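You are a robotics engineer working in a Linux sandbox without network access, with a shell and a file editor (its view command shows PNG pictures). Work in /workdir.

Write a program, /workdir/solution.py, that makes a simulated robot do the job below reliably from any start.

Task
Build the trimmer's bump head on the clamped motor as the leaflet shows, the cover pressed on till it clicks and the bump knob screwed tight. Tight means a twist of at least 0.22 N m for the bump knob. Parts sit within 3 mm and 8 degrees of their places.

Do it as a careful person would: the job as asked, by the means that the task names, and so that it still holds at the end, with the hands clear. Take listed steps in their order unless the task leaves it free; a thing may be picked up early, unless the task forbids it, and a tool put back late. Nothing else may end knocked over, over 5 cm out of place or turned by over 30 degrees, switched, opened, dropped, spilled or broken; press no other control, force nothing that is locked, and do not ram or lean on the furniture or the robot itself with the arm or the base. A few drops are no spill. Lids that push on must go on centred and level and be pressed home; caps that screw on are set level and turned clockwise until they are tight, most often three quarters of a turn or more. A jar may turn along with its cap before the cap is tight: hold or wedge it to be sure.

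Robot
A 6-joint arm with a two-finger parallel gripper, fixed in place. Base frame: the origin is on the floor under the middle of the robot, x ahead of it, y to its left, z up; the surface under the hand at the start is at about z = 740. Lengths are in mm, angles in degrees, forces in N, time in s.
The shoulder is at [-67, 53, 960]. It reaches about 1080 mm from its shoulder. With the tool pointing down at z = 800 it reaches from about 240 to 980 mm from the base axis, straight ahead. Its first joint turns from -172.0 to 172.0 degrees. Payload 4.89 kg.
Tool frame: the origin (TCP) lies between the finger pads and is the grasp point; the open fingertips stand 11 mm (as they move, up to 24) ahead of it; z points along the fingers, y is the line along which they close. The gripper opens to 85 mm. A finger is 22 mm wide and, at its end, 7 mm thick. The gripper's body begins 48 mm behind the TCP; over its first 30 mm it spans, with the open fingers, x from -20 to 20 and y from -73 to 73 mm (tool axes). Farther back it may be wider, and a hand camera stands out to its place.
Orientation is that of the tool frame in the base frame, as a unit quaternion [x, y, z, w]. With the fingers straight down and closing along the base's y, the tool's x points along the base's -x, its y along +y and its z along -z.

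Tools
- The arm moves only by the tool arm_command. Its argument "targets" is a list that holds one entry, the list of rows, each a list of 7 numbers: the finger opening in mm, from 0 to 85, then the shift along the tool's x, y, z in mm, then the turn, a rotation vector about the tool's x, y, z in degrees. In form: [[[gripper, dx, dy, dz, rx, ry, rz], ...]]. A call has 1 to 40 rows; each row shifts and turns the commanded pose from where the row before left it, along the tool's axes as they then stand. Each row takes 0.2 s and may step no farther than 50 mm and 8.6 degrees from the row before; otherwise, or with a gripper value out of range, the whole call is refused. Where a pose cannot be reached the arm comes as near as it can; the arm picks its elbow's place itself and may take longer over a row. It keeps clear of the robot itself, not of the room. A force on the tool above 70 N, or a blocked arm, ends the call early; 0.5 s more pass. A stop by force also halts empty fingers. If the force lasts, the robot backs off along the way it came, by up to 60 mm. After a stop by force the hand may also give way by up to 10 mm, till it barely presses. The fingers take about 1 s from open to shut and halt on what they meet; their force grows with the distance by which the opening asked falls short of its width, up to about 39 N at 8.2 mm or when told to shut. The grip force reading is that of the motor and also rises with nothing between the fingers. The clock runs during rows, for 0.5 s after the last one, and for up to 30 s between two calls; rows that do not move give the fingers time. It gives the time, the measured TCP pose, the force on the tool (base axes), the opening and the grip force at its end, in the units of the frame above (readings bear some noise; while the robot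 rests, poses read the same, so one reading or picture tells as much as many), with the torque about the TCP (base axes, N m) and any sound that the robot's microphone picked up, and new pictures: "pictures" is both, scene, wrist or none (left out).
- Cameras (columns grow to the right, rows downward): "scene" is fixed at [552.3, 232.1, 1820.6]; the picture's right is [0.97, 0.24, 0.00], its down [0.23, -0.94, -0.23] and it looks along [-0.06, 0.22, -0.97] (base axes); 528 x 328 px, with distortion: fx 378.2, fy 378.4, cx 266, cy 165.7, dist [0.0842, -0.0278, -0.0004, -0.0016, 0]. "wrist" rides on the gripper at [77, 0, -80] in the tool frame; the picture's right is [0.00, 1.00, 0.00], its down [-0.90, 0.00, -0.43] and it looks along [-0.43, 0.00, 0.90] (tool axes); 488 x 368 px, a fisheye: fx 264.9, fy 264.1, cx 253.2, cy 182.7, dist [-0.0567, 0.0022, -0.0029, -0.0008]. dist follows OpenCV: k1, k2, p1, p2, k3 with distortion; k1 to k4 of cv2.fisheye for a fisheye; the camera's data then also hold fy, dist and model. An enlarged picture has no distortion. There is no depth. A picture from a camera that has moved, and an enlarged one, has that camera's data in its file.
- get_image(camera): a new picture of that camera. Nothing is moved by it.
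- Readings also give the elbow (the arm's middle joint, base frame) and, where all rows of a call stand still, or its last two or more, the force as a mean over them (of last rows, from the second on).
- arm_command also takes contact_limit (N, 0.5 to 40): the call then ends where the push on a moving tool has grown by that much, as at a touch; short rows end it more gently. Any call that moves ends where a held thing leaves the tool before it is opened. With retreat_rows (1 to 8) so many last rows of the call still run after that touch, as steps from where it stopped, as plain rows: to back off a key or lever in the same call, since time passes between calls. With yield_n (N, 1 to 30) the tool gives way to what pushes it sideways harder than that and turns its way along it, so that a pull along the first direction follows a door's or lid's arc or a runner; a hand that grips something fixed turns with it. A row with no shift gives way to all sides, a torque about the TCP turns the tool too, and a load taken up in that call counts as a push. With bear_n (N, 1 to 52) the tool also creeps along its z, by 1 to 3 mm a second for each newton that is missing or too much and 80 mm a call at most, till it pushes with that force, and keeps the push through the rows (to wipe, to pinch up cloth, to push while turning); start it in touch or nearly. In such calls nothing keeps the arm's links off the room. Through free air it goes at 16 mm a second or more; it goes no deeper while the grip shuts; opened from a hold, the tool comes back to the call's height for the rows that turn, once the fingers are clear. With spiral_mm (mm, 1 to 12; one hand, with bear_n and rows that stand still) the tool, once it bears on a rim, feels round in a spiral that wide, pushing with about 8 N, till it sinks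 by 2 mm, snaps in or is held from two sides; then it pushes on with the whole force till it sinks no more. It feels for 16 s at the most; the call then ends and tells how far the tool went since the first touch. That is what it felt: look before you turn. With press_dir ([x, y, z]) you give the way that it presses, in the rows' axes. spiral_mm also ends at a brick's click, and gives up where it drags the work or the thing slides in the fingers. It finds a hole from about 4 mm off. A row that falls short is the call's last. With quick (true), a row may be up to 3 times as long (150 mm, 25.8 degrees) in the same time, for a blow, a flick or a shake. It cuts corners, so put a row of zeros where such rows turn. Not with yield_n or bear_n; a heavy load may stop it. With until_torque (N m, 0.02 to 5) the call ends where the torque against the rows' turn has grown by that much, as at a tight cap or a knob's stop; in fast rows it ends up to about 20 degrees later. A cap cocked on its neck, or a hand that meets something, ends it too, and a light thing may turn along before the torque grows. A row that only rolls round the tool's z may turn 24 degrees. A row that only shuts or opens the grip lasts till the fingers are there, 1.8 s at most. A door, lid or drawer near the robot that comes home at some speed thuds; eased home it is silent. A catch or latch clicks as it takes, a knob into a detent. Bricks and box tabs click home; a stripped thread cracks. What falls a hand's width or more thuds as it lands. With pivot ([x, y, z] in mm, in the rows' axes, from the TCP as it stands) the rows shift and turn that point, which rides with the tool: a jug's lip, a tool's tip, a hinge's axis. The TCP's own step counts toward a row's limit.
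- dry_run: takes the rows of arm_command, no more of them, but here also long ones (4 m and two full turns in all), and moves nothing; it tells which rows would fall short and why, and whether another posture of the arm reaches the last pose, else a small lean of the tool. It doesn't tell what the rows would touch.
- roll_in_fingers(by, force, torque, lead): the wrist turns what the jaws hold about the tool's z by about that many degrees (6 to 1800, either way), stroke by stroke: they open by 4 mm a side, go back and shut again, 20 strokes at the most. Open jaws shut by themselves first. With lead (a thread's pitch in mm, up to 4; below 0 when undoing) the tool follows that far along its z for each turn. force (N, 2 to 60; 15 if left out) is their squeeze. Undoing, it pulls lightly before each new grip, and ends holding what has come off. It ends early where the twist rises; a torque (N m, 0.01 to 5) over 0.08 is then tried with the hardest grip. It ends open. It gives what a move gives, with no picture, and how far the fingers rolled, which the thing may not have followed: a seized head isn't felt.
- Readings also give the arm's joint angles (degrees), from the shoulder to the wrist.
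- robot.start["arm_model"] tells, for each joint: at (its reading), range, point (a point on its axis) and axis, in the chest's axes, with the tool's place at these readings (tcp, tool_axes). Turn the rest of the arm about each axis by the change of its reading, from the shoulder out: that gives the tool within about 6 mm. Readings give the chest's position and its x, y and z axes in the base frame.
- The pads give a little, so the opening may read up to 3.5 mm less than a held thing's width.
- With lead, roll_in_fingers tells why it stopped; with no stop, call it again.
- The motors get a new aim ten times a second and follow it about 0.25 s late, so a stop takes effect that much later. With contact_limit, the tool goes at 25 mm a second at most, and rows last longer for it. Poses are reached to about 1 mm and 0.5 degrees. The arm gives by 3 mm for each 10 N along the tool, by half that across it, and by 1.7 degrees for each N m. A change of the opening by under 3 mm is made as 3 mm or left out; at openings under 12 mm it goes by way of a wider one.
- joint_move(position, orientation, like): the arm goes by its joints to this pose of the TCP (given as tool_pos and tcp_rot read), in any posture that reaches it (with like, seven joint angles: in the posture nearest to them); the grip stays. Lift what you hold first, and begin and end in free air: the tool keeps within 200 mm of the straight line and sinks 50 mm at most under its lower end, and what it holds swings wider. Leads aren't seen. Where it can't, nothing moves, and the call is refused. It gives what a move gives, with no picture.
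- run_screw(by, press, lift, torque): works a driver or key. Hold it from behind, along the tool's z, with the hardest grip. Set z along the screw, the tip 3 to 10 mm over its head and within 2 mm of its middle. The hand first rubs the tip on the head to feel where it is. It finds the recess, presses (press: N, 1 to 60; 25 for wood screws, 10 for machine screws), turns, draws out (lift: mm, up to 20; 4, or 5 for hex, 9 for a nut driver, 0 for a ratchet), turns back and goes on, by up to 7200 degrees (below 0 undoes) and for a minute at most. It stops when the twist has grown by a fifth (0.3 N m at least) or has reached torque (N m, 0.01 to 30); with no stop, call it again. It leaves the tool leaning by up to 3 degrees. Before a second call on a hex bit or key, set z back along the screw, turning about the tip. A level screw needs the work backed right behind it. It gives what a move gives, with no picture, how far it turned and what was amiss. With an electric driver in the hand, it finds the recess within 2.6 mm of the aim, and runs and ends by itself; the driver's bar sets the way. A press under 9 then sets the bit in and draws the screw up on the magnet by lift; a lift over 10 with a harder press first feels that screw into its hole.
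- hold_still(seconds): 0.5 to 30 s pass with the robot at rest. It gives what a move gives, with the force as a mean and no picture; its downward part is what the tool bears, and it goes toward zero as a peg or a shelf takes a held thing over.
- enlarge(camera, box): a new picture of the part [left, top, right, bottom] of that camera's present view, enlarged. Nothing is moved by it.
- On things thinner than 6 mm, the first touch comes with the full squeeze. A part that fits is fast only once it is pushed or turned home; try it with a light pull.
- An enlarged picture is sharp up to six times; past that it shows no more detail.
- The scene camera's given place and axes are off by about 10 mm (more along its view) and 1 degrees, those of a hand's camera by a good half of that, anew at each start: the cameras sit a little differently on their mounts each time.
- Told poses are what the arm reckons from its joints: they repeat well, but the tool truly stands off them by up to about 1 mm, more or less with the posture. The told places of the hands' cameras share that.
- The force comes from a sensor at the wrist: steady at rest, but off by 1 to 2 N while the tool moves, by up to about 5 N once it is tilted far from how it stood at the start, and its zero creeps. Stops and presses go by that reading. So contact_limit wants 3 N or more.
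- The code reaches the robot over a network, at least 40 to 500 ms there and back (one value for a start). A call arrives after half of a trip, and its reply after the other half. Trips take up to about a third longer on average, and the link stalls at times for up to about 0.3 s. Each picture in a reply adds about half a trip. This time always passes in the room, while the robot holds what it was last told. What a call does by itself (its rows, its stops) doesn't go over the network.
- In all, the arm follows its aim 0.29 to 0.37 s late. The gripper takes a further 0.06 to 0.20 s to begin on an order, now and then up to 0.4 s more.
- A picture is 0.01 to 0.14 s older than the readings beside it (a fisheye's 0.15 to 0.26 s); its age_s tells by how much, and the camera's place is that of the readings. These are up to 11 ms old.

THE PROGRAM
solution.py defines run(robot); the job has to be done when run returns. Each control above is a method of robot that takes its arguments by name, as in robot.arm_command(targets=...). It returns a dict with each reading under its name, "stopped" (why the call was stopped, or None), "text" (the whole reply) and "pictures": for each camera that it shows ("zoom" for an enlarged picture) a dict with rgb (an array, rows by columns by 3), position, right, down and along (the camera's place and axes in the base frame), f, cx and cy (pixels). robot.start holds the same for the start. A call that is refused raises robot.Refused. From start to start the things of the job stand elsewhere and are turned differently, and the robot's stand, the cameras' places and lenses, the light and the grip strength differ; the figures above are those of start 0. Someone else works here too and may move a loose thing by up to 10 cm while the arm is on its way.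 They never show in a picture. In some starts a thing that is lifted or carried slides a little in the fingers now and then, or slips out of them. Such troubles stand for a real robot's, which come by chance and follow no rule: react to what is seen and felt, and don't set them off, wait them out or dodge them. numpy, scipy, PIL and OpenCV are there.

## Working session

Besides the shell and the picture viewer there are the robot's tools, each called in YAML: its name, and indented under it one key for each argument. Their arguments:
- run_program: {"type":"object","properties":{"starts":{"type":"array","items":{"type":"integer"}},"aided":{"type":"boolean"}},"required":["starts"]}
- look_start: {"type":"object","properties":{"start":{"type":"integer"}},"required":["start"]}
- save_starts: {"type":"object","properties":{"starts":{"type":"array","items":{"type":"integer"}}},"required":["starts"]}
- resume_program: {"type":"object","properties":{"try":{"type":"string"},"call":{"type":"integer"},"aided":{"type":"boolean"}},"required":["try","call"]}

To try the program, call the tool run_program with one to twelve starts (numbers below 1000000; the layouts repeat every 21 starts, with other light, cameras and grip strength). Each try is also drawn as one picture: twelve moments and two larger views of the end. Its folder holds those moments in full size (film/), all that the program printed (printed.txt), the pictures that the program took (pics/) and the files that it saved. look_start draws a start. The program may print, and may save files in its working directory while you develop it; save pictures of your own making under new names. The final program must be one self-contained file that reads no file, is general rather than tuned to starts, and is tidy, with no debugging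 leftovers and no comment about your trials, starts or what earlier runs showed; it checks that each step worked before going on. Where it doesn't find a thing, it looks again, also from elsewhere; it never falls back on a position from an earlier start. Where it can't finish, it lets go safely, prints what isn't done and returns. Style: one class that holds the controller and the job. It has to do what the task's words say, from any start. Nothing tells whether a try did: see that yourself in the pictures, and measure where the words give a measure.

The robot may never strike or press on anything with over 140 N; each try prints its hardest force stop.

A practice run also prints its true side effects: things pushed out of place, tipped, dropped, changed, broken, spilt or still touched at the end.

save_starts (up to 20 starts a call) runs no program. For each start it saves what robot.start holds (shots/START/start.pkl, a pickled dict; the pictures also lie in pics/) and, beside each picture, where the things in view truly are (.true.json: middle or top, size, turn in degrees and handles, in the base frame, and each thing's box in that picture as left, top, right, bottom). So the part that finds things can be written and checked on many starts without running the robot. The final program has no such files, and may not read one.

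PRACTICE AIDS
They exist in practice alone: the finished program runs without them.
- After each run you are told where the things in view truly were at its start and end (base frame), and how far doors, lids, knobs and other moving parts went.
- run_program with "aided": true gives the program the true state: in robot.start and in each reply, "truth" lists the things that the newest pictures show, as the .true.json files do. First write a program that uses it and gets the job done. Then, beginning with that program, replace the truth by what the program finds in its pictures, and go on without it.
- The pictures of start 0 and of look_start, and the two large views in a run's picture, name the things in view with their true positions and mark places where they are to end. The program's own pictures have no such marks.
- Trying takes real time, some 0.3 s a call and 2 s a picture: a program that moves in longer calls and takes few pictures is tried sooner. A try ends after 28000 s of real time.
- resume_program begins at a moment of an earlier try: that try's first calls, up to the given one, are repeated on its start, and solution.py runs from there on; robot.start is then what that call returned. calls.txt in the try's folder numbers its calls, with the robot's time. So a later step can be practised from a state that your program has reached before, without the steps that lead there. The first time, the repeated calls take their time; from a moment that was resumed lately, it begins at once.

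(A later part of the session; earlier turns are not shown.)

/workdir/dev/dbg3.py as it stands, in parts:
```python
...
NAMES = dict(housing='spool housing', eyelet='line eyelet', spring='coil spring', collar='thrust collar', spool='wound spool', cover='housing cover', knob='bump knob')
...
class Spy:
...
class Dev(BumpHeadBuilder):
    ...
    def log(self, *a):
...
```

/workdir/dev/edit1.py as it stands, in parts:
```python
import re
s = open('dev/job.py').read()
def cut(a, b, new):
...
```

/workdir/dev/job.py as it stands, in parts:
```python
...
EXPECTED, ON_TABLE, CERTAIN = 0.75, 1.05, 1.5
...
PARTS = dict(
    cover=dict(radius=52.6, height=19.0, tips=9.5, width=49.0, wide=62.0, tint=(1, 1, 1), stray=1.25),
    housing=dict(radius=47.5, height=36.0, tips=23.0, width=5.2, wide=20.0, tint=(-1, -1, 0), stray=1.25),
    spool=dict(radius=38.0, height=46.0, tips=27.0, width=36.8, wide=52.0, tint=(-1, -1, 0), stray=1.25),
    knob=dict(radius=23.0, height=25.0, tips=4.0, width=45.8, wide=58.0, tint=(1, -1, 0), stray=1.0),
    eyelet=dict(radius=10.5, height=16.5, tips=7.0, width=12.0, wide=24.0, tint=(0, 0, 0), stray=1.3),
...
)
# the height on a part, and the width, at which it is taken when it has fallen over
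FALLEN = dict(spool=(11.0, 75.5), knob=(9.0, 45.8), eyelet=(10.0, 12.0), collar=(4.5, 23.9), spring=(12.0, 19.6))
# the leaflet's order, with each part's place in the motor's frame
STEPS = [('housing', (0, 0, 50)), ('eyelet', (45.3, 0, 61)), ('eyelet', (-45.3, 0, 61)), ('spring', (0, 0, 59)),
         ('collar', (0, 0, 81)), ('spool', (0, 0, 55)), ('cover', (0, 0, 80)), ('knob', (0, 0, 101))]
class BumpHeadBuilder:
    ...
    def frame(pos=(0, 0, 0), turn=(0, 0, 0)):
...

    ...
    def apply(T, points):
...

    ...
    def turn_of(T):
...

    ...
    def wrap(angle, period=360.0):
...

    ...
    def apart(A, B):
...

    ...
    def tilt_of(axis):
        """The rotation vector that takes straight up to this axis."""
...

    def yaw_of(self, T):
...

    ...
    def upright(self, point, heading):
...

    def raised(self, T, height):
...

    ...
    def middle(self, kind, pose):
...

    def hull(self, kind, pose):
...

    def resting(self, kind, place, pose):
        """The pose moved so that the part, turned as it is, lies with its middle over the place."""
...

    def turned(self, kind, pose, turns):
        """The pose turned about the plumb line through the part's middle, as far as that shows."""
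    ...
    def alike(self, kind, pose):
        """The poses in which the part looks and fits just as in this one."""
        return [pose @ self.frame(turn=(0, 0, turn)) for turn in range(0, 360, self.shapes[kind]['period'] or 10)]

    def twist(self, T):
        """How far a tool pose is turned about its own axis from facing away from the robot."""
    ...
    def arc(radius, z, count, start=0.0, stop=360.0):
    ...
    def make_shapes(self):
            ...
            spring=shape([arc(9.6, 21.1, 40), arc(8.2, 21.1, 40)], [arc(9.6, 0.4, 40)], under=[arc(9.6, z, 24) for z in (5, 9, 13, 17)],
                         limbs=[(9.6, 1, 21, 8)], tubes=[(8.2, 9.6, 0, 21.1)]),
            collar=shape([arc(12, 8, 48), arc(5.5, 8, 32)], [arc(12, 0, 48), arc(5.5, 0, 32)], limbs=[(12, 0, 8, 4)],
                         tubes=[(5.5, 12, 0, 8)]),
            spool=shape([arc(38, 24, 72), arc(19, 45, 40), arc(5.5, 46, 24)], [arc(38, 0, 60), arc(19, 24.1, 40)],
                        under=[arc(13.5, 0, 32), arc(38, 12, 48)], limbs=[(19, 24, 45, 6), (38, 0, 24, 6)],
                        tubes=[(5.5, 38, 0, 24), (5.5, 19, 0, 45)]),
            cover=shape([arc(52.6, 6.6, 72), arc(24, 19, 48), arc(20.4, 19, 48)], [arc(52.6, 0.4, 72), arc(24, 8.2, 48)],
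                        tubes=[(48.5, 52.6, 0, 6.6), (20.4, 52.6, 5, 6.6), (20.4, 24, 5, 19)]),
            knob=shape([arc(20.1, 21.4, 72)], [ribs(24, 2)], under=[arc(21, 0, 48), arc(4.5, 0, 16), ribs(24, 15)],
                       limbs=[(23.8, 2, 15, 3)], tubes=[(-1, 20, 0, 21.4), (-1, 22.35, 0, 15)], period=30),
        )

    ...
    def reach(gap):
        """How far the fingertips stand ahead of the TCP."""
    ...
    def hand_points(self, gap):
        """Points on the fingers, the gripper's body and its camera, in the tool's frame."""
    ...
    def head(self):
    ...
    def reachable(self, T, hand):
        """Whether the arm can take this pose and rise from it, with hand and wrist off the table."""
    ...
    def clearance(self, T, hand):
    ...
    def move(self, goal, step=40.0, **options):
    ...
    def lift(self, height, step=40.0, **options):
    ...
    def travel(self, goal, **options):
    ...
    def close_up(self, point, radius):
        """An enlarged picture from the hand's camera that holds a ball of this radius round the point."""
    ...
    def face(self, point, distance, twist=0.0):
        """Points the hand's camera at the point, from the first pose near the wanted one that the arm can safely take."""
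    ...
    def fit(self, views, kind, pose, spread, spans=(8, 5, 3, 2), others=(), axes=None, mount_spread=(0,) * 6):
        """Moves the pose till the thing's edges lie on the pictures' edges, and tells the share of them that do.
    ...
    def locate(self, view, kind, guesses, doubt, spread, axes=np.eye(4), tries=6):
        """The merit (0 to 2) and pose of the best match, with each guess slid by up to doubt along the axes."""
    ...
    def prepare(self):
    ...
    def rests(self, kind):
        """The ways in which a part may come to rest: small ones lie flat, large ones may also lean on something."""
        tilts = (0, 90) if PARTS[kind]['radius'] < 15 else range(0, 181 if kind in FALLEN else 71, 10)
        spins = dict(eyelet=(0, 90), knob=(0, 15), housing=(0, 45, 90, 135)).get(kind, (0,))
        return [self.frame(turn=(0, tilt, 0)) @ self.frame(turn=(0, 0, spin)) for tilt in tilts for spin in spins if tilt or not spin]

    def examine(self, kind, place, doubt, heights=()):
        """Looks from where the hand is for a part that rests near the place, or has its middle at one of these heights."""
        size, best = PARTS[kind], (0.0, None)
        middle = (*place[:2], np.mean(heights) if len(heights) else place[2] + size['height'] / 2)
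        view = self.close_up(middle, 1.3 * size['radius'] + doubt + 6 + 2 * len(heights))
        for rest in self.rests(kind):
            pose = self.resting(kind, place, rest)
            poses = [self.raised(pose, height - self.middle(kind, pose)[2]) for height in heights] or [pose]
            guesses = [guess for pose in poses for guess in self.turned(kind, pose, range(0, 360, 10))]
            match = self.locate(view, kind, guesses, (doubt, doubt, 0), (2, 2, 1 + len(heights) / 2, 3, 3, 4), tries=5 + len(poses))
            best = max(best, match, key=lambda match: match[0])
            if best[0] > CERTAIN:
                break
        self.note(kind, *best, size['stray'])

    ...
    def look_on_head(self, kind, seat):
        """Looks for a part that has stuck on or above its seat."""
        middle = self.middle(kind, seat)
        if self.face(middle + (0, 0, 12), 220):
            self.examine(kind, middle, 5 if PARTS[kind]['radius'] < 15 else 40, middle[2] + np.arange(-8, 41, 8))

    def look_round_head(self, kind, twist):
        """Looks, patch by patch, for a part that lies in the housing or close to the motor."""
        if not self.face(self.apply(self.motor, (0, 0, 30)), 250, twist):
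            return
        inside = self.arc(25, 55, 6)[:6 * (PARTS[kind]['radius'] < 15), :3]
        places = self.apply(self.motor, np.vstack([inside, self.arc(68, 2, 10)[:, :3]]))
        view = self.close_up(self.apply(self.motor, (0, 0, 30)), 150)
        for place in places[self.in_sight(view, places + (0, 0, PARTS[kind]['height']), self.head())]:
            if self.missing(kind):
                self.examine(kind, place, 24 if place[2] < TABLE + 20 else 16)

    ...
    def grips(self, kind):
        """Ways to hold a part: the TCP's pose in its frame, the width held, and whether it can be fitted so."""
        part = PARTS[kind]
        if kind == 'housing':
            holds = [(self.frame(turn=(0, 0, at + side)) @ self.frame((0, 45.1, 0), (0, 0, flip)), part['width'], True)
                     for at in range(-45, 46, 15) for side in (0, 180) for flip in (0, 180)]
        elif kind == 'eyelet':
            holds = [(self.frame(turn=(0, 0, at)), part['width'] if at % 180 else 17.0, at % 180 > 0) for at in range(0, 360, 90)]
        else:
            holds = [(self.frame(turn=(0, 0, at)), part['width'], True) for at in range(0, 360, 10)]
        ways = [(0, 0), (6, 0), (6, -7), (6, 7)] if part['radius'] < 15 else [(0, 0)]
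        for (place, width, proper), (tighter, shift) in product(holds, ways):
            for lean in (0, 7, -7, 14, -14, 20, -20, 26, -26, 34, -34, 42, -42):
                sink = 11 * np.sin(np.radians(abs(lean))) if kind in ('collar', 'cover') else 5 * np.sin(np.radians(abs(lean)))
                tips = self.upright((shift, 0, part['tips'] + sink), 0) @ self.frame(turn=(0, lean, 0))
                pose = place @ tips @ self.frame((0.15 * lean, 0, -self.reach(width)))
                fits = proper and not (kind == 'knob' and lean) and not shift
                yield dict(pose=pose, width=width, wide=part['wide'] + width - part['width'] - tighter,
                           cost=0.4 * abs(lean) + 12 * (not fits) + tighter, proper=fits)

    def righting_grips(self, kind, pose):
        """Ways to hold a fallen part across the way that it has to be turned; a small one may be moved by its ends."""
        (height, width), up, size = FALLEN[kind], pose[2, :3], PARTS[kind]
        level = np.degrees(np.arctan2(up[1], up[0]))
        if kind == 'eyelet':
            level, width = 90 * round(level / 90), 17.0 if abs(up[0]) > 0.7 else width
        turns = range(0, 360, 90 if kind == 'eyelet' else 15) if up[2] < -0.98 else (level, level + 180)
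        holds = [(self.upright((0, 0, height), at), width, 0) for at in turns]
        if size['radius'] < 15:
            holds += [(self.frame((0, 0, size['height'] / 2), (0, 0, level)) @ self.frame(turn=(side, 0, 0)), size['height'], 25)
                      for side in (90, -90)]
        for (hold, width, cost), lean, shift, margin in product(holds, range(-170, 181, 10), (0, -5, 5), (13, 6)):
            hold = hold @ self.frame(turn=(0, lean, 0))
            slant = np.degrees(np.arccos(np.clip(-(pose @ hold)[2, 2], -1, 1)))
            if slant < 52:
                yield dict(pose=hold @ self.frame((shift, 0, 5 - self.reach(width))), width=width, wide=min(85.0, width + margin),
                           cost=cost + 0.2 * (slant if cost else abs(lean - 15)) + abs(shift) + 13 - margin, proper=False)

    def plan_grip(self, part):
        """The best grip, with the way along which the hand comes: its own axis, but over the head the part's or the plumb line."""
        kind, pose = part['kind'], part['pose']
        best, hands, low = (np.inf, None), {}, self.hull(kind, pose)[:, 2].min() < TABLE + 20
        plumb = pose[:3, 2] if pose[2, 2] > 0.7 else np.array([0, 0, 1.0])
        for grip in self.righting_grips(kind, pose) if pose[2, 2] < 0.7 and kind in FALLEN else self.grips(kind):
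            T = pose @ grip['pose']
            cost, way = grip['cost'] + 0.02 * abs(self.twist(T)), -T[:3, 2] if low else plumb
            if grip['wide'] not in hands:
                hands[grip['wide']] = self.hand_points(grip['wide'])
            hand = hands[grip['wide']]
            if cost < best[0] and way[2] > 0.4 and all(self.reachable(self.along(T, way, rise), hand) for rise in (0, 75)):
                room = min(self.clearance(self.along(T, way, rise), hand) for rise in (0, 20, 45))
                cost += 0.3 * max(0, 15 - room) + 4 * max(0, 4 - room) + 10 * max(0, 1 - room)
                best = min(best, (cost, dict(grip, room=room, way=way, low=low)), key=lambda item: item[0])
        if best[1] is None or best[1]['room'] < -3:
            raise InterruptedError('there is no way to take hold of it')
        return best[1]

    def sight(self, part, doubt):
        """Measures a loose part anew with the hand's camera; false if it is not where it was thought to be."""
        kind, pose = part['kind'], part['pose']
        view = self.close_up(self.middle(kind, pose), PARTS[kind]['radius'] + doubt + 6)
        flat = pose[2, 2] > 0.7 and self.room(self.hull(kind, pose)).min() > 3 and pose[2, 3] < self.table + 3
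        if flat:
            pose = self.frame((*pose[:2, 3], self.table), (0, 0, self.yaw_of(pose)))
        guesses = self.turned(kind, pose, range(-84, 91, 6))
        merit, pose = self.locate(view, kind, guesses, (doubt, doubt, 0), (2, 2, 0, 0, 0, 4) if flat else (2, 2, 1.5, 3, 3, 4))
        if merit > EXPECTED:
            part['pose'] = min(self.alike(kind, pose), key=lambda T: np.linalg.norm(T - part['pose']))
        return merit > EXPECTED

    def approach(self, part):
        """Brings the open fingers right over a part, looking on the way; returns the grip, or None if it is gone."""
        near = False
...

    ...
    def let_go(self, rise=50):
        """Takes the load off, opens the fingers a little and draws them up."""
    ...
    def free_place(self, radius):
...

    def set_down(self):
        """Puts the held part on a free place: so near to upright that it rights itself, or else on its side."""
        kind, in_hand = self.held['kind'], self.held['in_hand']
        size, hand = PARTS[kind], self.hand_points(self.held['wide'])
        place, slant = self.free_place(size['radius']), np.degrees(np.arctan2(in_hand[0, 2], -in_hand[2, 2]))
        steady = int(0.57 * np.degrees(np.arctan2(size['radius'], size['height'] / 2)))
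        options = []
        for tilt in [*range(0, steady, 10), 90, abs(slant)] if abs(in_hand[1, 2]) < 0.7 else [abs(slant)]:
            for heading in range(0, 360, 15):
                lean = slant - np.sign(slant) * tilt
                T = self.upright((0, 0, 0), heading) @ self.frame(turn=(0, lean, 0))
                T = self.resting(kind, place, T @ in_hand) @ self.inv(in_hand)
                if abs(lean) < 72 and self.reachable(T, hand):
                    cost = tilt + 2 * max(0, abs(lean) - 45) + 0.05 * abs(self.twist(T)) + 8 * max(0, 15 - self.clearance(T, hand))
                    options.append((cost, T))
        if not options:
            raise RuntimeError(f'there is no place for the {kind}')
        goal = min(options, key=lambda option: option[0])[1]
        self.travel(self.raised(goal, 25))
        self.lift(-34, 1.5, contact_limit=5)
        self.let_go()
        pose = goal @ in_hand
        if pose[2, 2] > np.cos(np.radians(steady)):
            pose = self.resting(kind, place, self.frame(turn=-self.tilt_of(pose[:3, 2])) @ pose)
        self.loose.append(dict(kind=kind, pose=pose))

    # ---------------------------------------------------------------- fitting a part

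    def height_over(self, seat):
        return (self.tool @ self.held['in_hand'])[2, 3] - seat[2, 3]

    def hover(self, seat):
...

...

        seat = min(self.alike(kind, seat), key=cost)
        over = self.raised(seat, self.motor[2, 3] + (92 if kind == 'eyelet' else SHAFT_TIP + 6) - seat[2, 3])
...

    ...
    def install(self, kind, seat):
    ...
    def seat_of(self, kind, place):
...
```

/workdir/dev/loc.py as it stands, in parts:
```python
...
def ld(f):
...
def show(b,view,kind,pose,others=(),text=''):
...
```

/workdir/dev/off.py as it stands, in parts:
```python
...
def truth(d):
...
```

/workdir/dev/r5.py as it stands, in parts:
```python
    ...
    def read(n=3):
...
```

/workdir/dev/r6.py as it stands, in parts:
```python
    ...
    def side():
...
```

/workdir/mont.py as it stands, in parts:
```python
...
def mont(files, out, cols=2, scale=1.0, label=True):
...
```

```bash
cd /workdir; python3 - <<'E'
s=open('dev/job.py').read()
def rep(a,b):
    global s
    assert s.count(a)==1,(s.count(a),a)
    s=s.replace(a,b)
rep('''# the height on a part, and the width, at which it is taken when it has fallen over
FALLEN = dict(spool=(11.0, 75.5), knob=(9.0, 45.8), eyelet=(10.0, 12.0), collar=(4.5, 23.9), spring=(12.0, 19.6))
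''','''# where a fallen part is taken (distance from its axis, height and width), and the tilt from which it safely rights itself
FALLEN = dict(cover=(35, 5, 35.0, 70), spool=(0, 11, 75.5, 30), knob=(0, 9, 45.8, 30),
              eyelet=(0, 8, 12.0, 20), collar=(0, 4, 23.9, 30), spring=(0, 11, 19.6, 20))
# the small parts are the same either way up
SMALL = ('eyelet', 'collar', 'spring')
''')
rep('''        return [pose @ self.frame(turn=(0, 0, turn)) for turn in range(0, 360, self.shapes[kind]['period'] or 10)]
''','''        ends = [pose] + [pose @ self.frame((0, 0, PARTS[kind]['height']), (180, 0, 0))] * (kind in SMALL)
        return [end @ self.frame(turn=(0, 0, turn)) for end in ends for turn in range(0, 360, self.shapes[kind]['period'] or 10)]
''')
rep('''                        tubes=[(48.5, 52.6, 0, 6.6), (20.4, 52.6, 5, 6.6), (20.4, 24, 5, 19)]),''',
'''                        under=[arc(48.5, 0, 72), arc(20.4, 5, 48)],
                        tubes=[(48.5, 52.6, 0, 6.6), (20.4, 52.6, 5, 6.6), (20.4, 24, 5, 19)]),''')
rep('''        tilts = (0, 90) if PARTS[kind]['radius'] < 15 else''','''        tilts = (0, 90) if kind in SMALL else''')
rep('''            match = self.locate(view, kind, guesses, (doubt, doubt, 0), (2, 2, 1 + len(heights) / 2, 3, 3, 4), tries=5 + len(poses))
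''','''            match = self.locate(view, kind, guesses, (doubt, doubt, 0), (2, 2, sag + len(heights) / 2, 3, 3, 4), tries=5 + len(poses))
''')
rep('''        size, best = PARTS[kind], (0.0, None)
''','''        size, best, sag = PARTS[kind], (0.0, None), 0.3 if kind in SMALL else 1
''')
rep("5 if PARTS[kind]['radius'] < 15 else 40","5 if kind in SMALL else 40")
rep("[:6 * (PARTS[kind]['radius'] < 15), :3]","[:6 * (kind in SMALL), :3]")
rep("if part['radius'] < 15 else [(0, 0)]","if kind in SMALL else [(0, 0)]")
old=s[s.index("    def righting_grips"):s.index("    def plan_grip")]
rep(old,'''    def righting_grips(self, kind, pose):
        """Ways to hold a fallen part across the way that it has to be turned; a small one may be moved by its ends."""
        (offset, height, width, _), up, length = FALLEN[kind], pose[2, :3], PARTS[kind]['height']
        level, ground = np.degrees(np.arctan2(up[1], up[0])), self.hull(kind, pose)[:, 2].min()
        if kind == 'eyelet':
            level, width = 90 * round(level / 90), 17.0 if abs(up[0]) > 0.7 else width
        turns = range(0, 360, 15) if up[2] < -0.98 else (level, level + 180)
        holds = [(self.upright((0, 0, height), at) @ self.frame((0, side, 0)), width, 0) for at in turns for side in {offset, -offset}]
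        if kind in SMALL:
            holds += [(self.frame((0, 0, length / 2), (0, 0, level)) @ self.frame(turn=(side, 0, 0)), length, 25) for side in (90, -90)]
        for (hold, width, cost), lean, shift, margin in product(holds, range(-170, 181, 10), (0, -5, 5), (13, 6)):
            tips = pose @ hold @ self.frame(turn=(0, lean, 0)) @ self.frame((shift, 0, 5))
            slant = np.degrees(np.arccos(np.clip(-tips[2, 2], -1, 1)))
            askew = slant / 2 if cost else abs(self.wrap(lean, 180 if kind in SMALL else 360) - 4)
            if slant < 52:
                tips = self.raised(tips, max(0.0, ground + 1.5 + 11 * abs(tips[2, 0]) - tips[2, 3]))
                yield dict(pose=self.inv(pose) @ tips @ self.frame((0, 0, -self.reach(width))), width=width,
                           wide=min(85.0, width + margin), cost=cost + 0.3 * askew + abs(shift) + 13 - margin, proper=False)

''')
old=s[s.index("        guesses = self.turned(kind, pose, range(-84, 91, 6))"):s.index("    def approach")]
rep(old,'''        spread = (2, 2, 0, 0, 0, 4) if flat else (2, 2, 0.3 if kind in SMALL else 1.5, 3, 3, 4)
        merit, pose = self.locate(view, kind, self.turned(kind, pose, range(-84, 91, 6)), (doubt, doubt, 0), spread)
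        if merit > EXPECTED:
            poses = self.alike(kind, self.by_its_web(view, pose) if kind == 'eyelet' else pose)
            part['pose'] = min(poses, key=lambda T: np.linalg.norm((T - part['pose'])[:3, :3]) - T[2, 2])
        return merit > EXPECTED or pose is None

    def by_its_web(self, view, pose):
        """An eyelet has the same outline when turned a quarter round its bore; the ends of its web tell the two apart."""
        other = pose @ self.frame((0, 8.25, 8.25), (90, 0, 0))
        return other if self.merit(view, 'web', other, self.head()) > self.merit(view, 'web', pose, self.head()) + 0.5 else pose

''')
rep('''"""Measures a loose part anew with the hand's camera; false if it is not where it was thought to be."""''',
    '''"""Measures a loose part anew with the hand's camera; false if its place is in sight and it is not there."""''')
old=s[s.index("    def set_down"):s.index("    # ---------------------------------------------------------------- fitting a part")]
rep(old,'''    def set_down(self):
        """Puts the held part on a free place: so near to upright that it rights itself, or else on its side."""
        kind, hand = self.held['kind'], self.hand_points(self.held['wide'])
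        in_hand = min(self.alike(kind, self.held['in_hand']), key=lambda T: T[2, 2])
        place, slant = self.free_place(PARTS[kind]['radius']), np.degrees(np.arctan2(in_hand[0, 2], -in_hand[2, 2]))
        steady, away = FALLEN[kind][3] if kind in FALLEN else 30, self.frame((0, 0, -90 if kind == 'cover' else -20))
        options = []
        for tilt in [*range(0, steady + 1, 5), 90, abs(slant)] if abs(in_hand[1, 2]) < 0.7 else [abs(slant)]:
            for heading in range(0, 360, 15):
                lean = slant - np.sign(slant) * tilt
                T = self.upright((0, 0, 0), heading) @ self.frame(turn=(0, lean, 0))
                T = self.resting(kind, place, T @ in_hand) @ self.inv(in_hand)
                if abs(lean) < 74 and self.reachable(T, hand) and self.reachable(T @ away, hand):
                    room = min(self.clearance(T, hand), self.clearance(T @ away, hand))
                    cost = tilt + 60 * (tilt > steady) + 2 * max(0, abs(lean) - 45) + 0.05 * abs(self.twist(T)) + 8 * max(0, 15 - room)
                    options.append((cost, T))
        if not options:
            raise RuntimeError(f'there is no place for the {kind}')
        goal = min(options, key=lambda option: option[0])[1]
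        self.travel(self.raised(goal, 25))
        self.lift(-34, 1.5, contact_limit=5)
        self.let_go(rise=0.1)
        self.move(self.tool @ away, 8.0)
        self.lift(30, 10.0)
        pose = goal @ in_hand
        if pose[2, 2] > np.cos(np.radians(steady + 4)):
            pose = self.resting(kind, place, self.frame(turn=-self.tilt_of(pose[:3, 2])) @ pose)
        self.loose.append(dict(kind=kind, pose=pose))

''')
open('dev/job.py','w').write(s)
E
export OMP_NUM_THREADS=1 OPENBLAS_NUM_THREADS=1; python3 dev/t30.py; cat > dev/t32.py <<'E'
from t16 import *
for f in ['030_start95/view_066','030_start95/view_067','030_start95/view_069','030_start95/view_070','030_start97/view_059','030_start97/view_060','030_start97/view_062','030_start97/view_063']:
    b,v=ld('runs/%s.pkl'%f); b.__class__=Fake; b.v=v; b.loose=[]
    t=[t for k,t in truth(v) if k=='cover'][0]; t0=time.time()
    b.examine('cover',(t['centre'][0]+5,t['centre'][1]-7,b.table),21)
    P=b.loose[-1]['pose'] if b.loose else None
    print(f,'%.0fs'%(time.time()-t0),b.res[0],None if P is None else (b.merit(v,'cover',P,b.head()),P[2,2],np.array(t['centre'])-b.middle('cover',P)))
    if P is not None: cv2.imwrite('v/c_%s.png'%f[-3:],show(b,v,'cover',P))
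E
python3 dev/t32.py
```

```text
False [6.0e+01 2.0e-01 9.6e+02] [5.990e+01 1.000e-01 9.601e+02]
(746, 310) 0 0 0.1s room 14.1 width 17.0 wide 30 cost 17 tooltilt 30 slant -120 tipz 2.1
(746, 310) 0 45 0.0s room 37.9 width 17.0 wide 30 cost 14 tooltilt 40 slant -130 tipz 2.1
(746, 310) 0 90 0.1s room 49.7 width 17.0 wide 30 cost 14 tooltilt 40 slant -130 tipz 2.1
(746, 310) 0 135 0.0s room 26.0 width 17.0 wide 30 cost 14 tooltilt 40 slant -130 tipz 2.1
(746, 310) 90 0 0.1s room 14.1 width 12.0 wide 25 cost 17 tooltilt 30 slant -120 tipz 1.8
(746, 310) 90 45 0.0s room 38.9 width 12.0 wide 25 cost 14 tooltilt 40 slant -130 tipz 1.7
(746, 310) 90 90 0.1s room 51.5 width 12.0 wide 25 cost 14 tooltilt 40 slant -130 tipz 1.7
(746, 310) 90 135 0.1s room 28.5 width 12.0 wide 25 cost 14 tooltilt 40 slant -130 tipz 1.7
(600, 300) 0 0 0.2s room 6.0 width 16.5 wide 30 cost 25 tooltilt 0 slant 90 tipz 2.2
(600, 300) 0 45 0.1s room 11.4 width 17.0 wide 30 cost 14 tooltilt 40 slant -130 tipz 2.1
(600, 300) 0 90 0.1s room 6.1 width 17.0 wide 30 cost 14 tooltilt 40 slant -130 tipz 2.1
(600, 300) 0 135 0.3s room 11.2 width 16.5 wide 30 cost 25 tooltilt 0 slant 90 tipz 2.2
(600, 300) 90 0 0.2s room 6.0 width 16.5 wide 30 cost 25 tooltilt 0 slant 90 tipz 4.2
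(600, 300) 90 45 0.0s room 10.3 width 12.0 wide 25 cost 14 tooltilt 40 slant -130 tipz 1.7
(600, 300) 90 90 0.1s room 5.7 width 12.0 wide 25 cost 14 tooltilt 40 slant -130 tipz 1.7
(600, 300) 90 135 0.2s room 4.8 width 12.0 wide 18 cost 20 tooltilt 50 slant 140 tipz 1.6
030_start95/view_066 10s 1.6063234804892264 (1.6063234804892264, np.float64(-0.9999838732590326), array([ 1.3, -0.4, -2.9]))
030_start95/view_067 9s 1.6014666611426718 (1.6014666611426718, np.float64(-0.9992432632386954), array([ 2.1,  0. , -2.8]))
030_start95/view_069 9s 1.485358114223279 (1.485358114223279, np.float64(-0.9995814605068056), array([ 0.9,  0.1, -2.2]))
030_start95/view_070 9s 1.5886837422352207 (1.5886837422352207, np.float64(-0.999953671617214), array([ 0.8,  0. , -2.8]))
030_start97/view_059 10s 1.2895338356968593 (1.2895338356968593, np.float64(-0.9998909677964082), array([ 0.6,  1.6, -0.6]))
030_start97/view_060 9s 1.3104238637767731 (1.3104238637767731, np.float64(-0.9995490009022721), array([ 0.5,  1.7, -0.7]))
030_start97/view_062 9s 1.5413816301640058 (1.5413816301640058, np.float64(-0.9999987279300839), array([-1.3,  0.3, -1.7]))
030_start97/view_063 9s 1.3649989365352708 (1.3649989365352708, np.float64(-0.9993261187020832), array([-0.6,  1.3, -0.3]))
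```

```bash
cd /workdir; export OMP_NUM_THREADS=1 OPENBLAS_NUM_THREADS=1; cat > dev/t33.py <<'E'
from t16 import *
from mont import mont
ims=[]
for f in ['030_start95/view_081','030_start95/view_083','030_start97/view_059','030_start95/view_066']:
    b,v=ld('runs/%s.pkl'%f)
    t=[t for k,t in truth(v) if k=='cover'][0]; print(t)
    P=b.resting('cover',(*t['centre'][:2],b.table),b.frame(turn=(180,0,0)))
    m,P=b.locate(v,'cover',[P],(6,6,0),(2,2,0,0,0,0)); print(m,np.array(t['centre'])-b.middle('cover',P),b.table)
    ims.append(show(b,v,'cover',P))
mont(ims,'v/a.png',2,1.5)
E
PYTHONPATH=$PYTHONPATH:/workdir python3 dev/t33.py
```

```text
{'name': 'housing cover', 'centre': [532.0, 717.0, 749.0], 'size': [104.0, 104.0, 19.0], 'yaw': 80.0, 'tilt': 180, 'foot_top_z': [740.0, 759.0]}
1.291077002306471 [ 0.8 -0.8 -1.3] 740.8326167297846
{'name': 'housing cover', 'centre': [532.0, 717.0, 749.0], 'size': [104.0, 104.0, 19.0], 'yaw': 80.0, 'tilt': 180, 'foot_top_z': [740.0, 759.0]}
1.1800332090739816 [ 0.7 -1.  -1.3] 740.8326167297846
{'name': 'housing cover', 'centre': [439.0, 602.0, 749.0], 'size': [104.0, 104.0, 19.0], 'yaw': 145.0, 'tilt': 180, 'foot_top_z': [740.0, 759.0]}
1.270726505463001 [-0.9  1.5 -0. ] 739.5234931615323
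{'name': 'housing cover', 'centre': [532.0, 717.0, 749.0], 'size': [104.0, 104.0, 19.0], 'yaw': 80.0, 'tilt': 180, 'foot_top_z': [740.0, 759.0]}
1.5032479698765087 [ 0.6 -0.4 -1.3] 740.8326167297846
```

View /workdir/v/a.png

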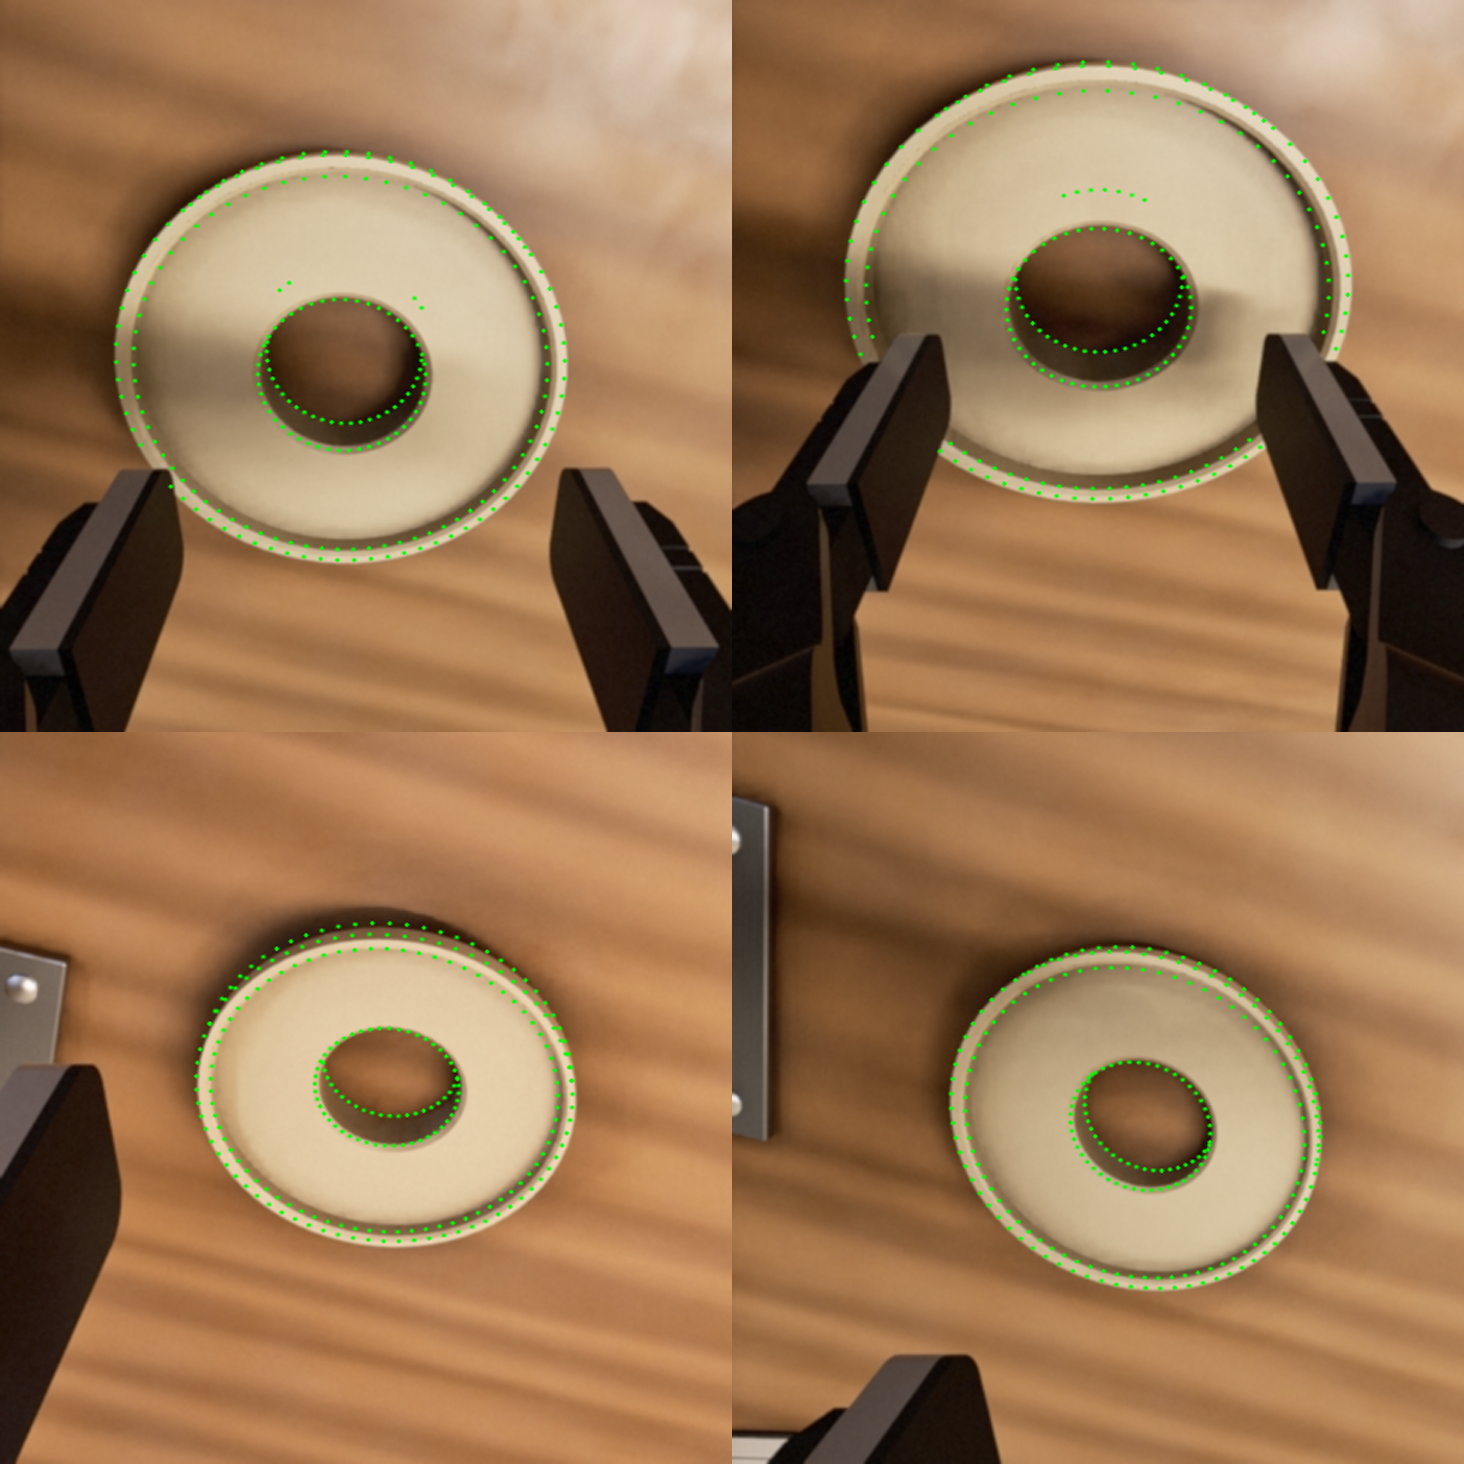

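```bash
cd /workdir; export OMP_NUM_THREADS=1 OPENBLAS_NUM_THREADS=1; sed -i 's/(20.4, 52.6, 5, 6.6), (20.4, 24, 5, 19)/(20.4, 52.6, 4.5, 6.6), (20.4, 24, 5, 19)/' dev/job.py; cat > dev/t34.py <<'E'
from t16 import *
C=[]
for f in ['030_start95/view_081','030_start95/view_083','030_start97/view_059','030_start95/view_066','030_start97/view_063','030_start95/view_069']:
    b,v=ld('runs/%s.pkl'%f)
    t=[t for k,t in truth(v) if k=='cover'][0]
    P=b.resting('cover',(*t['centre'][:2],b.table),b.frame(turn=(180,0,0)))
    m,P=b.locate(v,'cover',[P],(6,6,0),(2,2,1,0,0,0)); C.append((b,v,P))
def score(r1,r2,z2):
    out=[]
    for b,v,P in C:
        b.shapes['cover']['under']=[b.arc(r1,0,72),b.arc(r2,z2,48)]
        Q=b.fit([v],'cover',P,(2,2,1,0,0,0),(3,2))[0]
        out.append((b.merit(v,'cover',Q,()),Q[2,3]-759))
    return np.array(out)
for r1 in (48,48.5,49,49.5,50):
    o=score(r1,20.4,5); print(r1,'%.2f'%o[:,0].mean(),o[:,1])
for r2,z2 in ((20.4,4),(21,4),(21,5),(21.5,4),(21.5,5),(20.4,6),(20,5)):
    o=score(49.3,r2,z2); print(r2,z2,'%.2f'%o[:,0].mean(),np.round(o[:,0],2).tolist())
E
python3 dev/t34.py
```

```text
48 1.40 [ 2.2  1.9 -0.1  2.7 -3.1 -1. ]
48.5 1.44 [ 2.1  2.  -1.1  2.4 -3.5 -1.7]
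49 1.44 [ 2.   2.  -2.1  2.3 -3.8 -2.2]
49.5 1.47 [ 2.2  2.1 -2.   2.6 -3.8 -2.4]
50 1.50 [ 2.2  2.  -2.8  2.6 -3.9 -2.1]
20.4 4 1.43 [1.48, 1.52, 1.34, 1.49, 1.37, 1.38]
21 4 1.49 [1.55, 1.46, 1.48, 1.56, 1.45, 1.44]
21 5 1.51 [1.57, 1.58, 1.43, 1.55, 1.45, 1.45]
21.5 4 1.51 [1.51, 1.44, 1.57, 1.57, 1.48, 1.49]
21.5 5 1.54 [1.59, 1.55, 1.54, 1.64, 1.47, 1.48]
20.4 6 1.51 [1.52, 1.48, 1.59, 1.6, 1.45, 1.44]
20 5 1.44 [1.43, 1.45, 1.45, 1.51, 1.39, 1.38]
```

```bash
cd /workdir; python3 - <<'E'
s=open('dev/job.py').read()
def rep(a,b):
    global s
    assert s.count(a)==1,(s.count(a),a)
    s=s.replace(a,b)
rep("under=[arc(48.5, 0, 72), arc(20.4, 5, 48)]","under=[arc(49.7, 0, 72), arc(21.3, 4.5, 48)]")
rep("(48.5, 52.6, 0, 6.6)","(49.7, 52.6, 0, 6.6)")
old=s[s.index("        flat = pose[2, 2] > 0.7 and self.room"):s.index("        merit, pose = self.locate(view, kind, self.turned(kind, pose, range(-84")]
rep(old,'''        free = self.room(self.hull(kind, pose)).min() > 3 and self.hull(kind, pose)[:, 2].min() < self.table + 5
        spread = (2, 2, 0.3 if free or kind in SMALL else 1.5, 3, 3, 4)
        if free and pose[2, 2] > 0.7:
            pose, spread = self.frame((*pose[:2, 3], self.table), (0, 0, self.yaw_of(pose))), (2, 2, 0, 0, 0, 4)
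        elif free:
            pose = self.resting(kind, (*self.middle(kind, pose)[:2], self.table), pose)
''')
rep("askew = slant / 2 if cost else abs(self.wrap(lean, 180 if kind in SMALL else 360) - 4)","askew = slant if cost else abs(self.wrap(lean, 180 if kind in SMALL else 360) - 15)")
rep("cost=cost + 0.3 * askew","cost=cost + 0.2 * askew")
open('dev/job.py','w').write(s)
E
cat > dev/t35.py <<'E'
from t16 import *
# plan the righting of fallen parts offline: grip, then the release pose
class Dry(Fake):
    def travel(self,g,**k): self.goal=g; raise StopIteration
for f in ['030_start95/view_081','030_start97/view_059','030_start94/view_%03d'%157,'030_start96/view_168']:
    b,v=ld('runs/%s.pkl'%f); b.__class__=Dry; b.shoulder=v['shoulder']; b.loose=[p for p in b.loose if p['kind']!='cover']
    if v['clutter'] is not None: b.clutter=cKDTree(v['clutter'])
    t=[t for k,t in truth(v) if k=='cover'][0]
    for kind,tilt,spin in (('cover',180,0),('cover',157,0),('eyelet',90,0),('eyelet',90,90),('spring',90,0),('collar',90,0),('knob',180,0),('spool',180,0),('spool',90,0)):
        P=b.resting(kind,(*t['centre'][:2],b.table),b.frame(turn=(0,0,70))@b.frame(turn=(tilt,0,0))@b.frame(turn=(0,0,spin)))
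        t0=time.time()
        try: g=b.plan_grip(dict(kind=kind,pose=P))
        except InterruptedError: print(f,kind,tilt,'no grip'); continue
        T=P@g['pose']; b.held=dict(g,kind=kind,in_hand=b.inv(g['pose']))
        try: b.set_down()
        except StopIteration: pass
        Q=b.goal@b.held['in_hand']
        print(f[4:11],kind,tilt,'%.1fs'%(time.time()-t0),'room %.0f wide %.0f lean %.0f twist %.0f'%(g['room'],g['wide'],np.degrees(np.arctan2(T[2,0],-T[2,2])),b.twist(T)),'-> lean %.0f twist %.0f tilt %.0f'%(np.degrees(np.arctan2(b.goal[2,0],-b.goal[2,2])),b.twist(b.goal),np.degrees(np.arccos(np.clip(Q[2,2],-1,1)))),np.round(b.apply(b.inv(b.motor),b.middle(kind,Q))[:2]))
E
export OMP_NUM_THREADS=1 OPENBLAS_NUM_THREADS=1; python3 dev/t35.py
```

```text
start95 cover 180 0.7s room 18 wide 48 lean -40 twist 1 -> lean 70 twist 89 tilt 70 [-200.  -60.]
start95 cover 157 0.2s room 26 wide 48 lean 27 twist -76 -> lean -40 twist 3 tilt 90 [-200.  -60.]
start95 eyelet 90 0.2s room 65 wide 25 lean -40 twist -77 -> lean 35 twist 61 tilt 165 [-180.  -60.]
start95 eyelet 90 0.2s room 65 wide 30 lean -40 twist -77 -> lean 35 twist 61 tilt 165 [-180.  -60.]
start95 spring 90 0.3s room 64 wide 33 lean -40 twist -77 -> lean 45 twist 76 tilt 175 [-180.  -60.]
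start95 collar 90 0.2s room 65 wide 37 lean -40 twist -77 -> lean 25 twist -42 tilt 155 [-180.  -60.]
start95 knob 180 0.4s room 26 wide 59 lean -40 twist -2 -> lean 50 twist 76 tilt 90 [-180.  -60.]
start95 spool 180 0.4s room 40 wide 85 lean -40 twist -2 -> lean 50 twist 76 tilt 90 [-180.  -60.]
start95 spool 90 0.3s room 20 wide 85 lean -20 twist 103 -> lean 45 twist -72 tilt 25 [-180.  -60.]
start97 cover 180 0.7s room 26 wide 48 lean -40 twist 0 -> lean 70 twist 71 tilt 70 [-200. -160.]
start97 cover 157 0.4s room 16 wide 48 lean 37 twist -76 -> lean -50 twist 30 tilt 70 [-200. -160.]
start97 eyelet 90 0.4s room 77 wide 25 lean -40 twist -79 -> lean 35 twist 0 tilt 165 [-160. -160.]
start97 eyelet 90 0.4s room 76 wide 30 lean -40 twist -79 -> lean 35 twist 0 tilt 165 [-160. -160.]
start97 spring 90 0.4s room 76 wide 33 lean -40 twist -79 -> lean 45 twist 0 tilt 175 [-160. -160.]
start97 collar 90 0.4s room 75 wide 37 lean -40 twist -79 -> lean 25 twist 0 tilt 155 [-160. -160.]
start97 knob 180 0.4s room 32 wide 59 lean -40 twist -3 -> lean 50 twist 0 tilt 90 [-160. -160.]
start97 spool 180 0.4s room 39 wide 85 lean -40 twist -3 -> lean 50 twist 0 tilt 90 [-160. -160.]
start97 spool 90 0.5s room 21 wide 85 lean 40 twist -78 -> lean -40 twist 31 tilt 10 [-160. -160.]
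start94 cover 180 0.9s room 24 wide 48 lean -40 twist -15 -> lean 70 twist -89 tilt 70 [200. -60.]
start94 cover 157 0.5s room 19 wide 48 lean -27 twist 93 -> lean 60 twist -58 tilt 70 [200. -60.]
start94 eyelet 90 0.6s room 20 wide 25 lean -40 twist -88 -> lean 35 twist 69 tilt 165 [   0. -140.]
start94 eyelet 90 0.6s room 20 wide 30 lean -40 twist -88 -> lean 35 twist 69 tilt 165 [   0. -140.]
start94 spring 90 0.9s room 20 wide 33 lean -40 twist -88 -> lean 45 twist 69 tilt 175 [  -0. -140.]
start94 collar 90 0.6s room 20 wide 37 lean -40 twist -88 -> lean 25 twist 70 tilt 155 [   0. -140.]
start94 knob 180 1.0s room 16 wide 59 lean -40 twist 64 -> lean 50 twist 54 tilt 90 [  -0. -160.]
start94 spool 180 0.6s room 23 wide 85 lean -40 twist 33 -> lean 50 twist 54 tilt 90 [   0. -160.]
start94 spool 90 1.3s room 25 wide 85 lean -30 twist 92 -> lean 45 twist 54 tilt 15 [  -0. -160.]
start96 cover 180 0.9s room 43 wide 48 lean -40 twist -4 -> lean 70 twist 59 tilt 70 [-200.  -60.]
start96 cover 157 0.5s room 14 wide 48 lean -17 twist 83 -> lean 70 twist 40 tilt 70 [-200.  -60.]
start96 eyelet 90 0.7s room 59 wide 25 lean -40 twist -98 -> lean 35 twist -57 tilt 165 [ -40. -140.]
start96 eyelet 90 0.7s room 59 wide 30 lean -40 twist -98 -> lean 35 twist -57 tilt 165 [ -40. -140.]
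start96 spring 90 0.9s room 60 wide 33 lean -40 twist -98 -> lean 45 twist -57 tilt 175 [ -40. -140.]
start96 collar 90 0.7s room 60 wide 37 lean -40 twist -98 -> lean 25 twist 16 tilt 155 [ -40. -140.]
start96 knob 180 0.6s room 63 wide 59 lean -40 twist -7 -> lean 50 twist -41 tilt 90 [ -40. -160.]
start96 spool 180 0.6s room 60 wide 85 lean -40 twist -7 -> lean 50 twist -41 tilt 90 [ -40. -160.]
start96 spool 90 0.9s room 16 wide 85 lean -20 twist 82 -> lean 45 twist -41 tilt 25 [ -40. -160.]
```

```bash
cd /workdir; python3 - <<'E'
s=open('dev/job.py').read()
def rep(a,b):
    global s
    assert s.count(a)==1,(s.count(a),a)
    s=s.replace(a,b)
rep("seat = min(self.alike(kind, seat), key=cost)","seat = min((place for place in self.alike(kind, seat) if place[2, 2] > 0), key=cost)")
rep('''        for grip in self.righting_grips(kind, pose) if pose[2, 2] < 0.7 and kind in FALLEN else self.grips(kind):
''','''        fallen = kind in FALLEN and pose[2, 2] < np.cos(np.radians(FALLEN[kind][3] + 15))
        for grip in self.righting_grips(kind, pose) if fallen else self.grips(kind):
''')
open('dev/job.py','w').write(s)
E
cat > dev/drop2.py <<'E'

class Dropper(Traced):
    """Lets a part go in motion on its way to the head, to practise the recovery."""
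    drops = []; seat = None
    def follow(self, path, **o):
        if not (self.held and self.drops and self.tag == 'hover' and len(path) > 3): return super().follow(path, **o)
        d, kind, held = self.drops[0], self.held['kind'], self.held
        gaps = [self.apart(T @ held['in_hand'], self.seat) for T in path]
        at = next((i for i, g in enumerate(gaps) if g < d), len(path) - 1)
        self.drops = self.drops[1:]
        path = path[:at + 2] + [path[min(at + 1, len(path) - 1)]] * 2
        steps = [self.inv(a) @ b for a, b in zip(path, path[1:])]
        rows = [[0.0 if i < at - 2 else float(min(85, held['width'] + 25))] + [float(v) for v in (*s[:3, 3], *self.turn_of(s))] for i, s in enumerate(steps)]
        for first in range(0, len(rows), 40):
            self.state = self.robot.arm_command(targets=[rows[first:first + 40]])
            if self.state['stopped']: break
        self.opening = float(min(85, held['width'] + 25)); self.held = None
        self.trail.append((self.tool @ held['in_hand'])[:3, 3])
        self.state = self.robot.hold_still(seconds=1.5)
        self.log('DROP', kind, 'd %.0f' % d)
        self.face(self.apply(self.motor, (0, 0, 30)), 330); self.tag = 'dropped'; self.close_up(self.apply(self.motor, (0, 0, 30)), 200); self.tag = 'install'
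        for t in self.robot.last_truth:
            if t['name'] == NAMES[kind]:
                q = self.apply(self.inv(self.motor), t['centre'])
                self.log('LANDED', kind, 'v%d' % self.k, 'r %.0f z %.0f tilt %s' % (np.hypot(*q[:2]), q[2], t['tilt']), np.round(q[:2]))
        global LIMIT
        LIMIT = self.robot.n + 280
        raise InterruptedError('let go')
    def build(self):
        global LIMIT
        self.rng = np.random.default_rng(int(abs(self.robot.start['pictures']['scene']['rgb'].astype(np.int64).sum())))
        self.prepare()
        for kind, place in STEPS:
            if kind not in PLAN: continue
            count, lo, hi = PLAN[kind]
            self.drops = list(self.rng.uniform(lo, hi, int(count + self.rng.random())))
            LIMIT = self.robot.n + 260
            try:
                self.seat = self.seat_of(kind, place)
                self.install(kind, self.seat)
                self.log('RESULT', kind, 'ok')
            except Exception as e:
                self.depth = 0
                self.log('RESULT', kind, 'FAILED', repr(e) if isinstance(e, (RuntimeError, TimeoutError)) else traceback.format_exc())
                return
            if self.robot.n > 700: return
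PLAN = dict(housing=(0, 0, 0), eyelet=(1, 5, 70), spool=(0, 0, 0), cover=(1.5, 30, 80))
def run(robot):
    b = Dropper(Spy(robot))
    try:
        b.build()
        print('built', len(b.built), 'calls', b.robot.n)
    except Exception:
        print(traceback.format_exc())
E
cat dev/job.py dev/dbg3.py dev/drop2.py > solution.py; python3 -c "import solution"; python3 -m pyflakes dev/job.py 2>/dev/null; df -h /workdir | tail -1
```

```text
/dev/vda        252G   13G   69G  16% /
```

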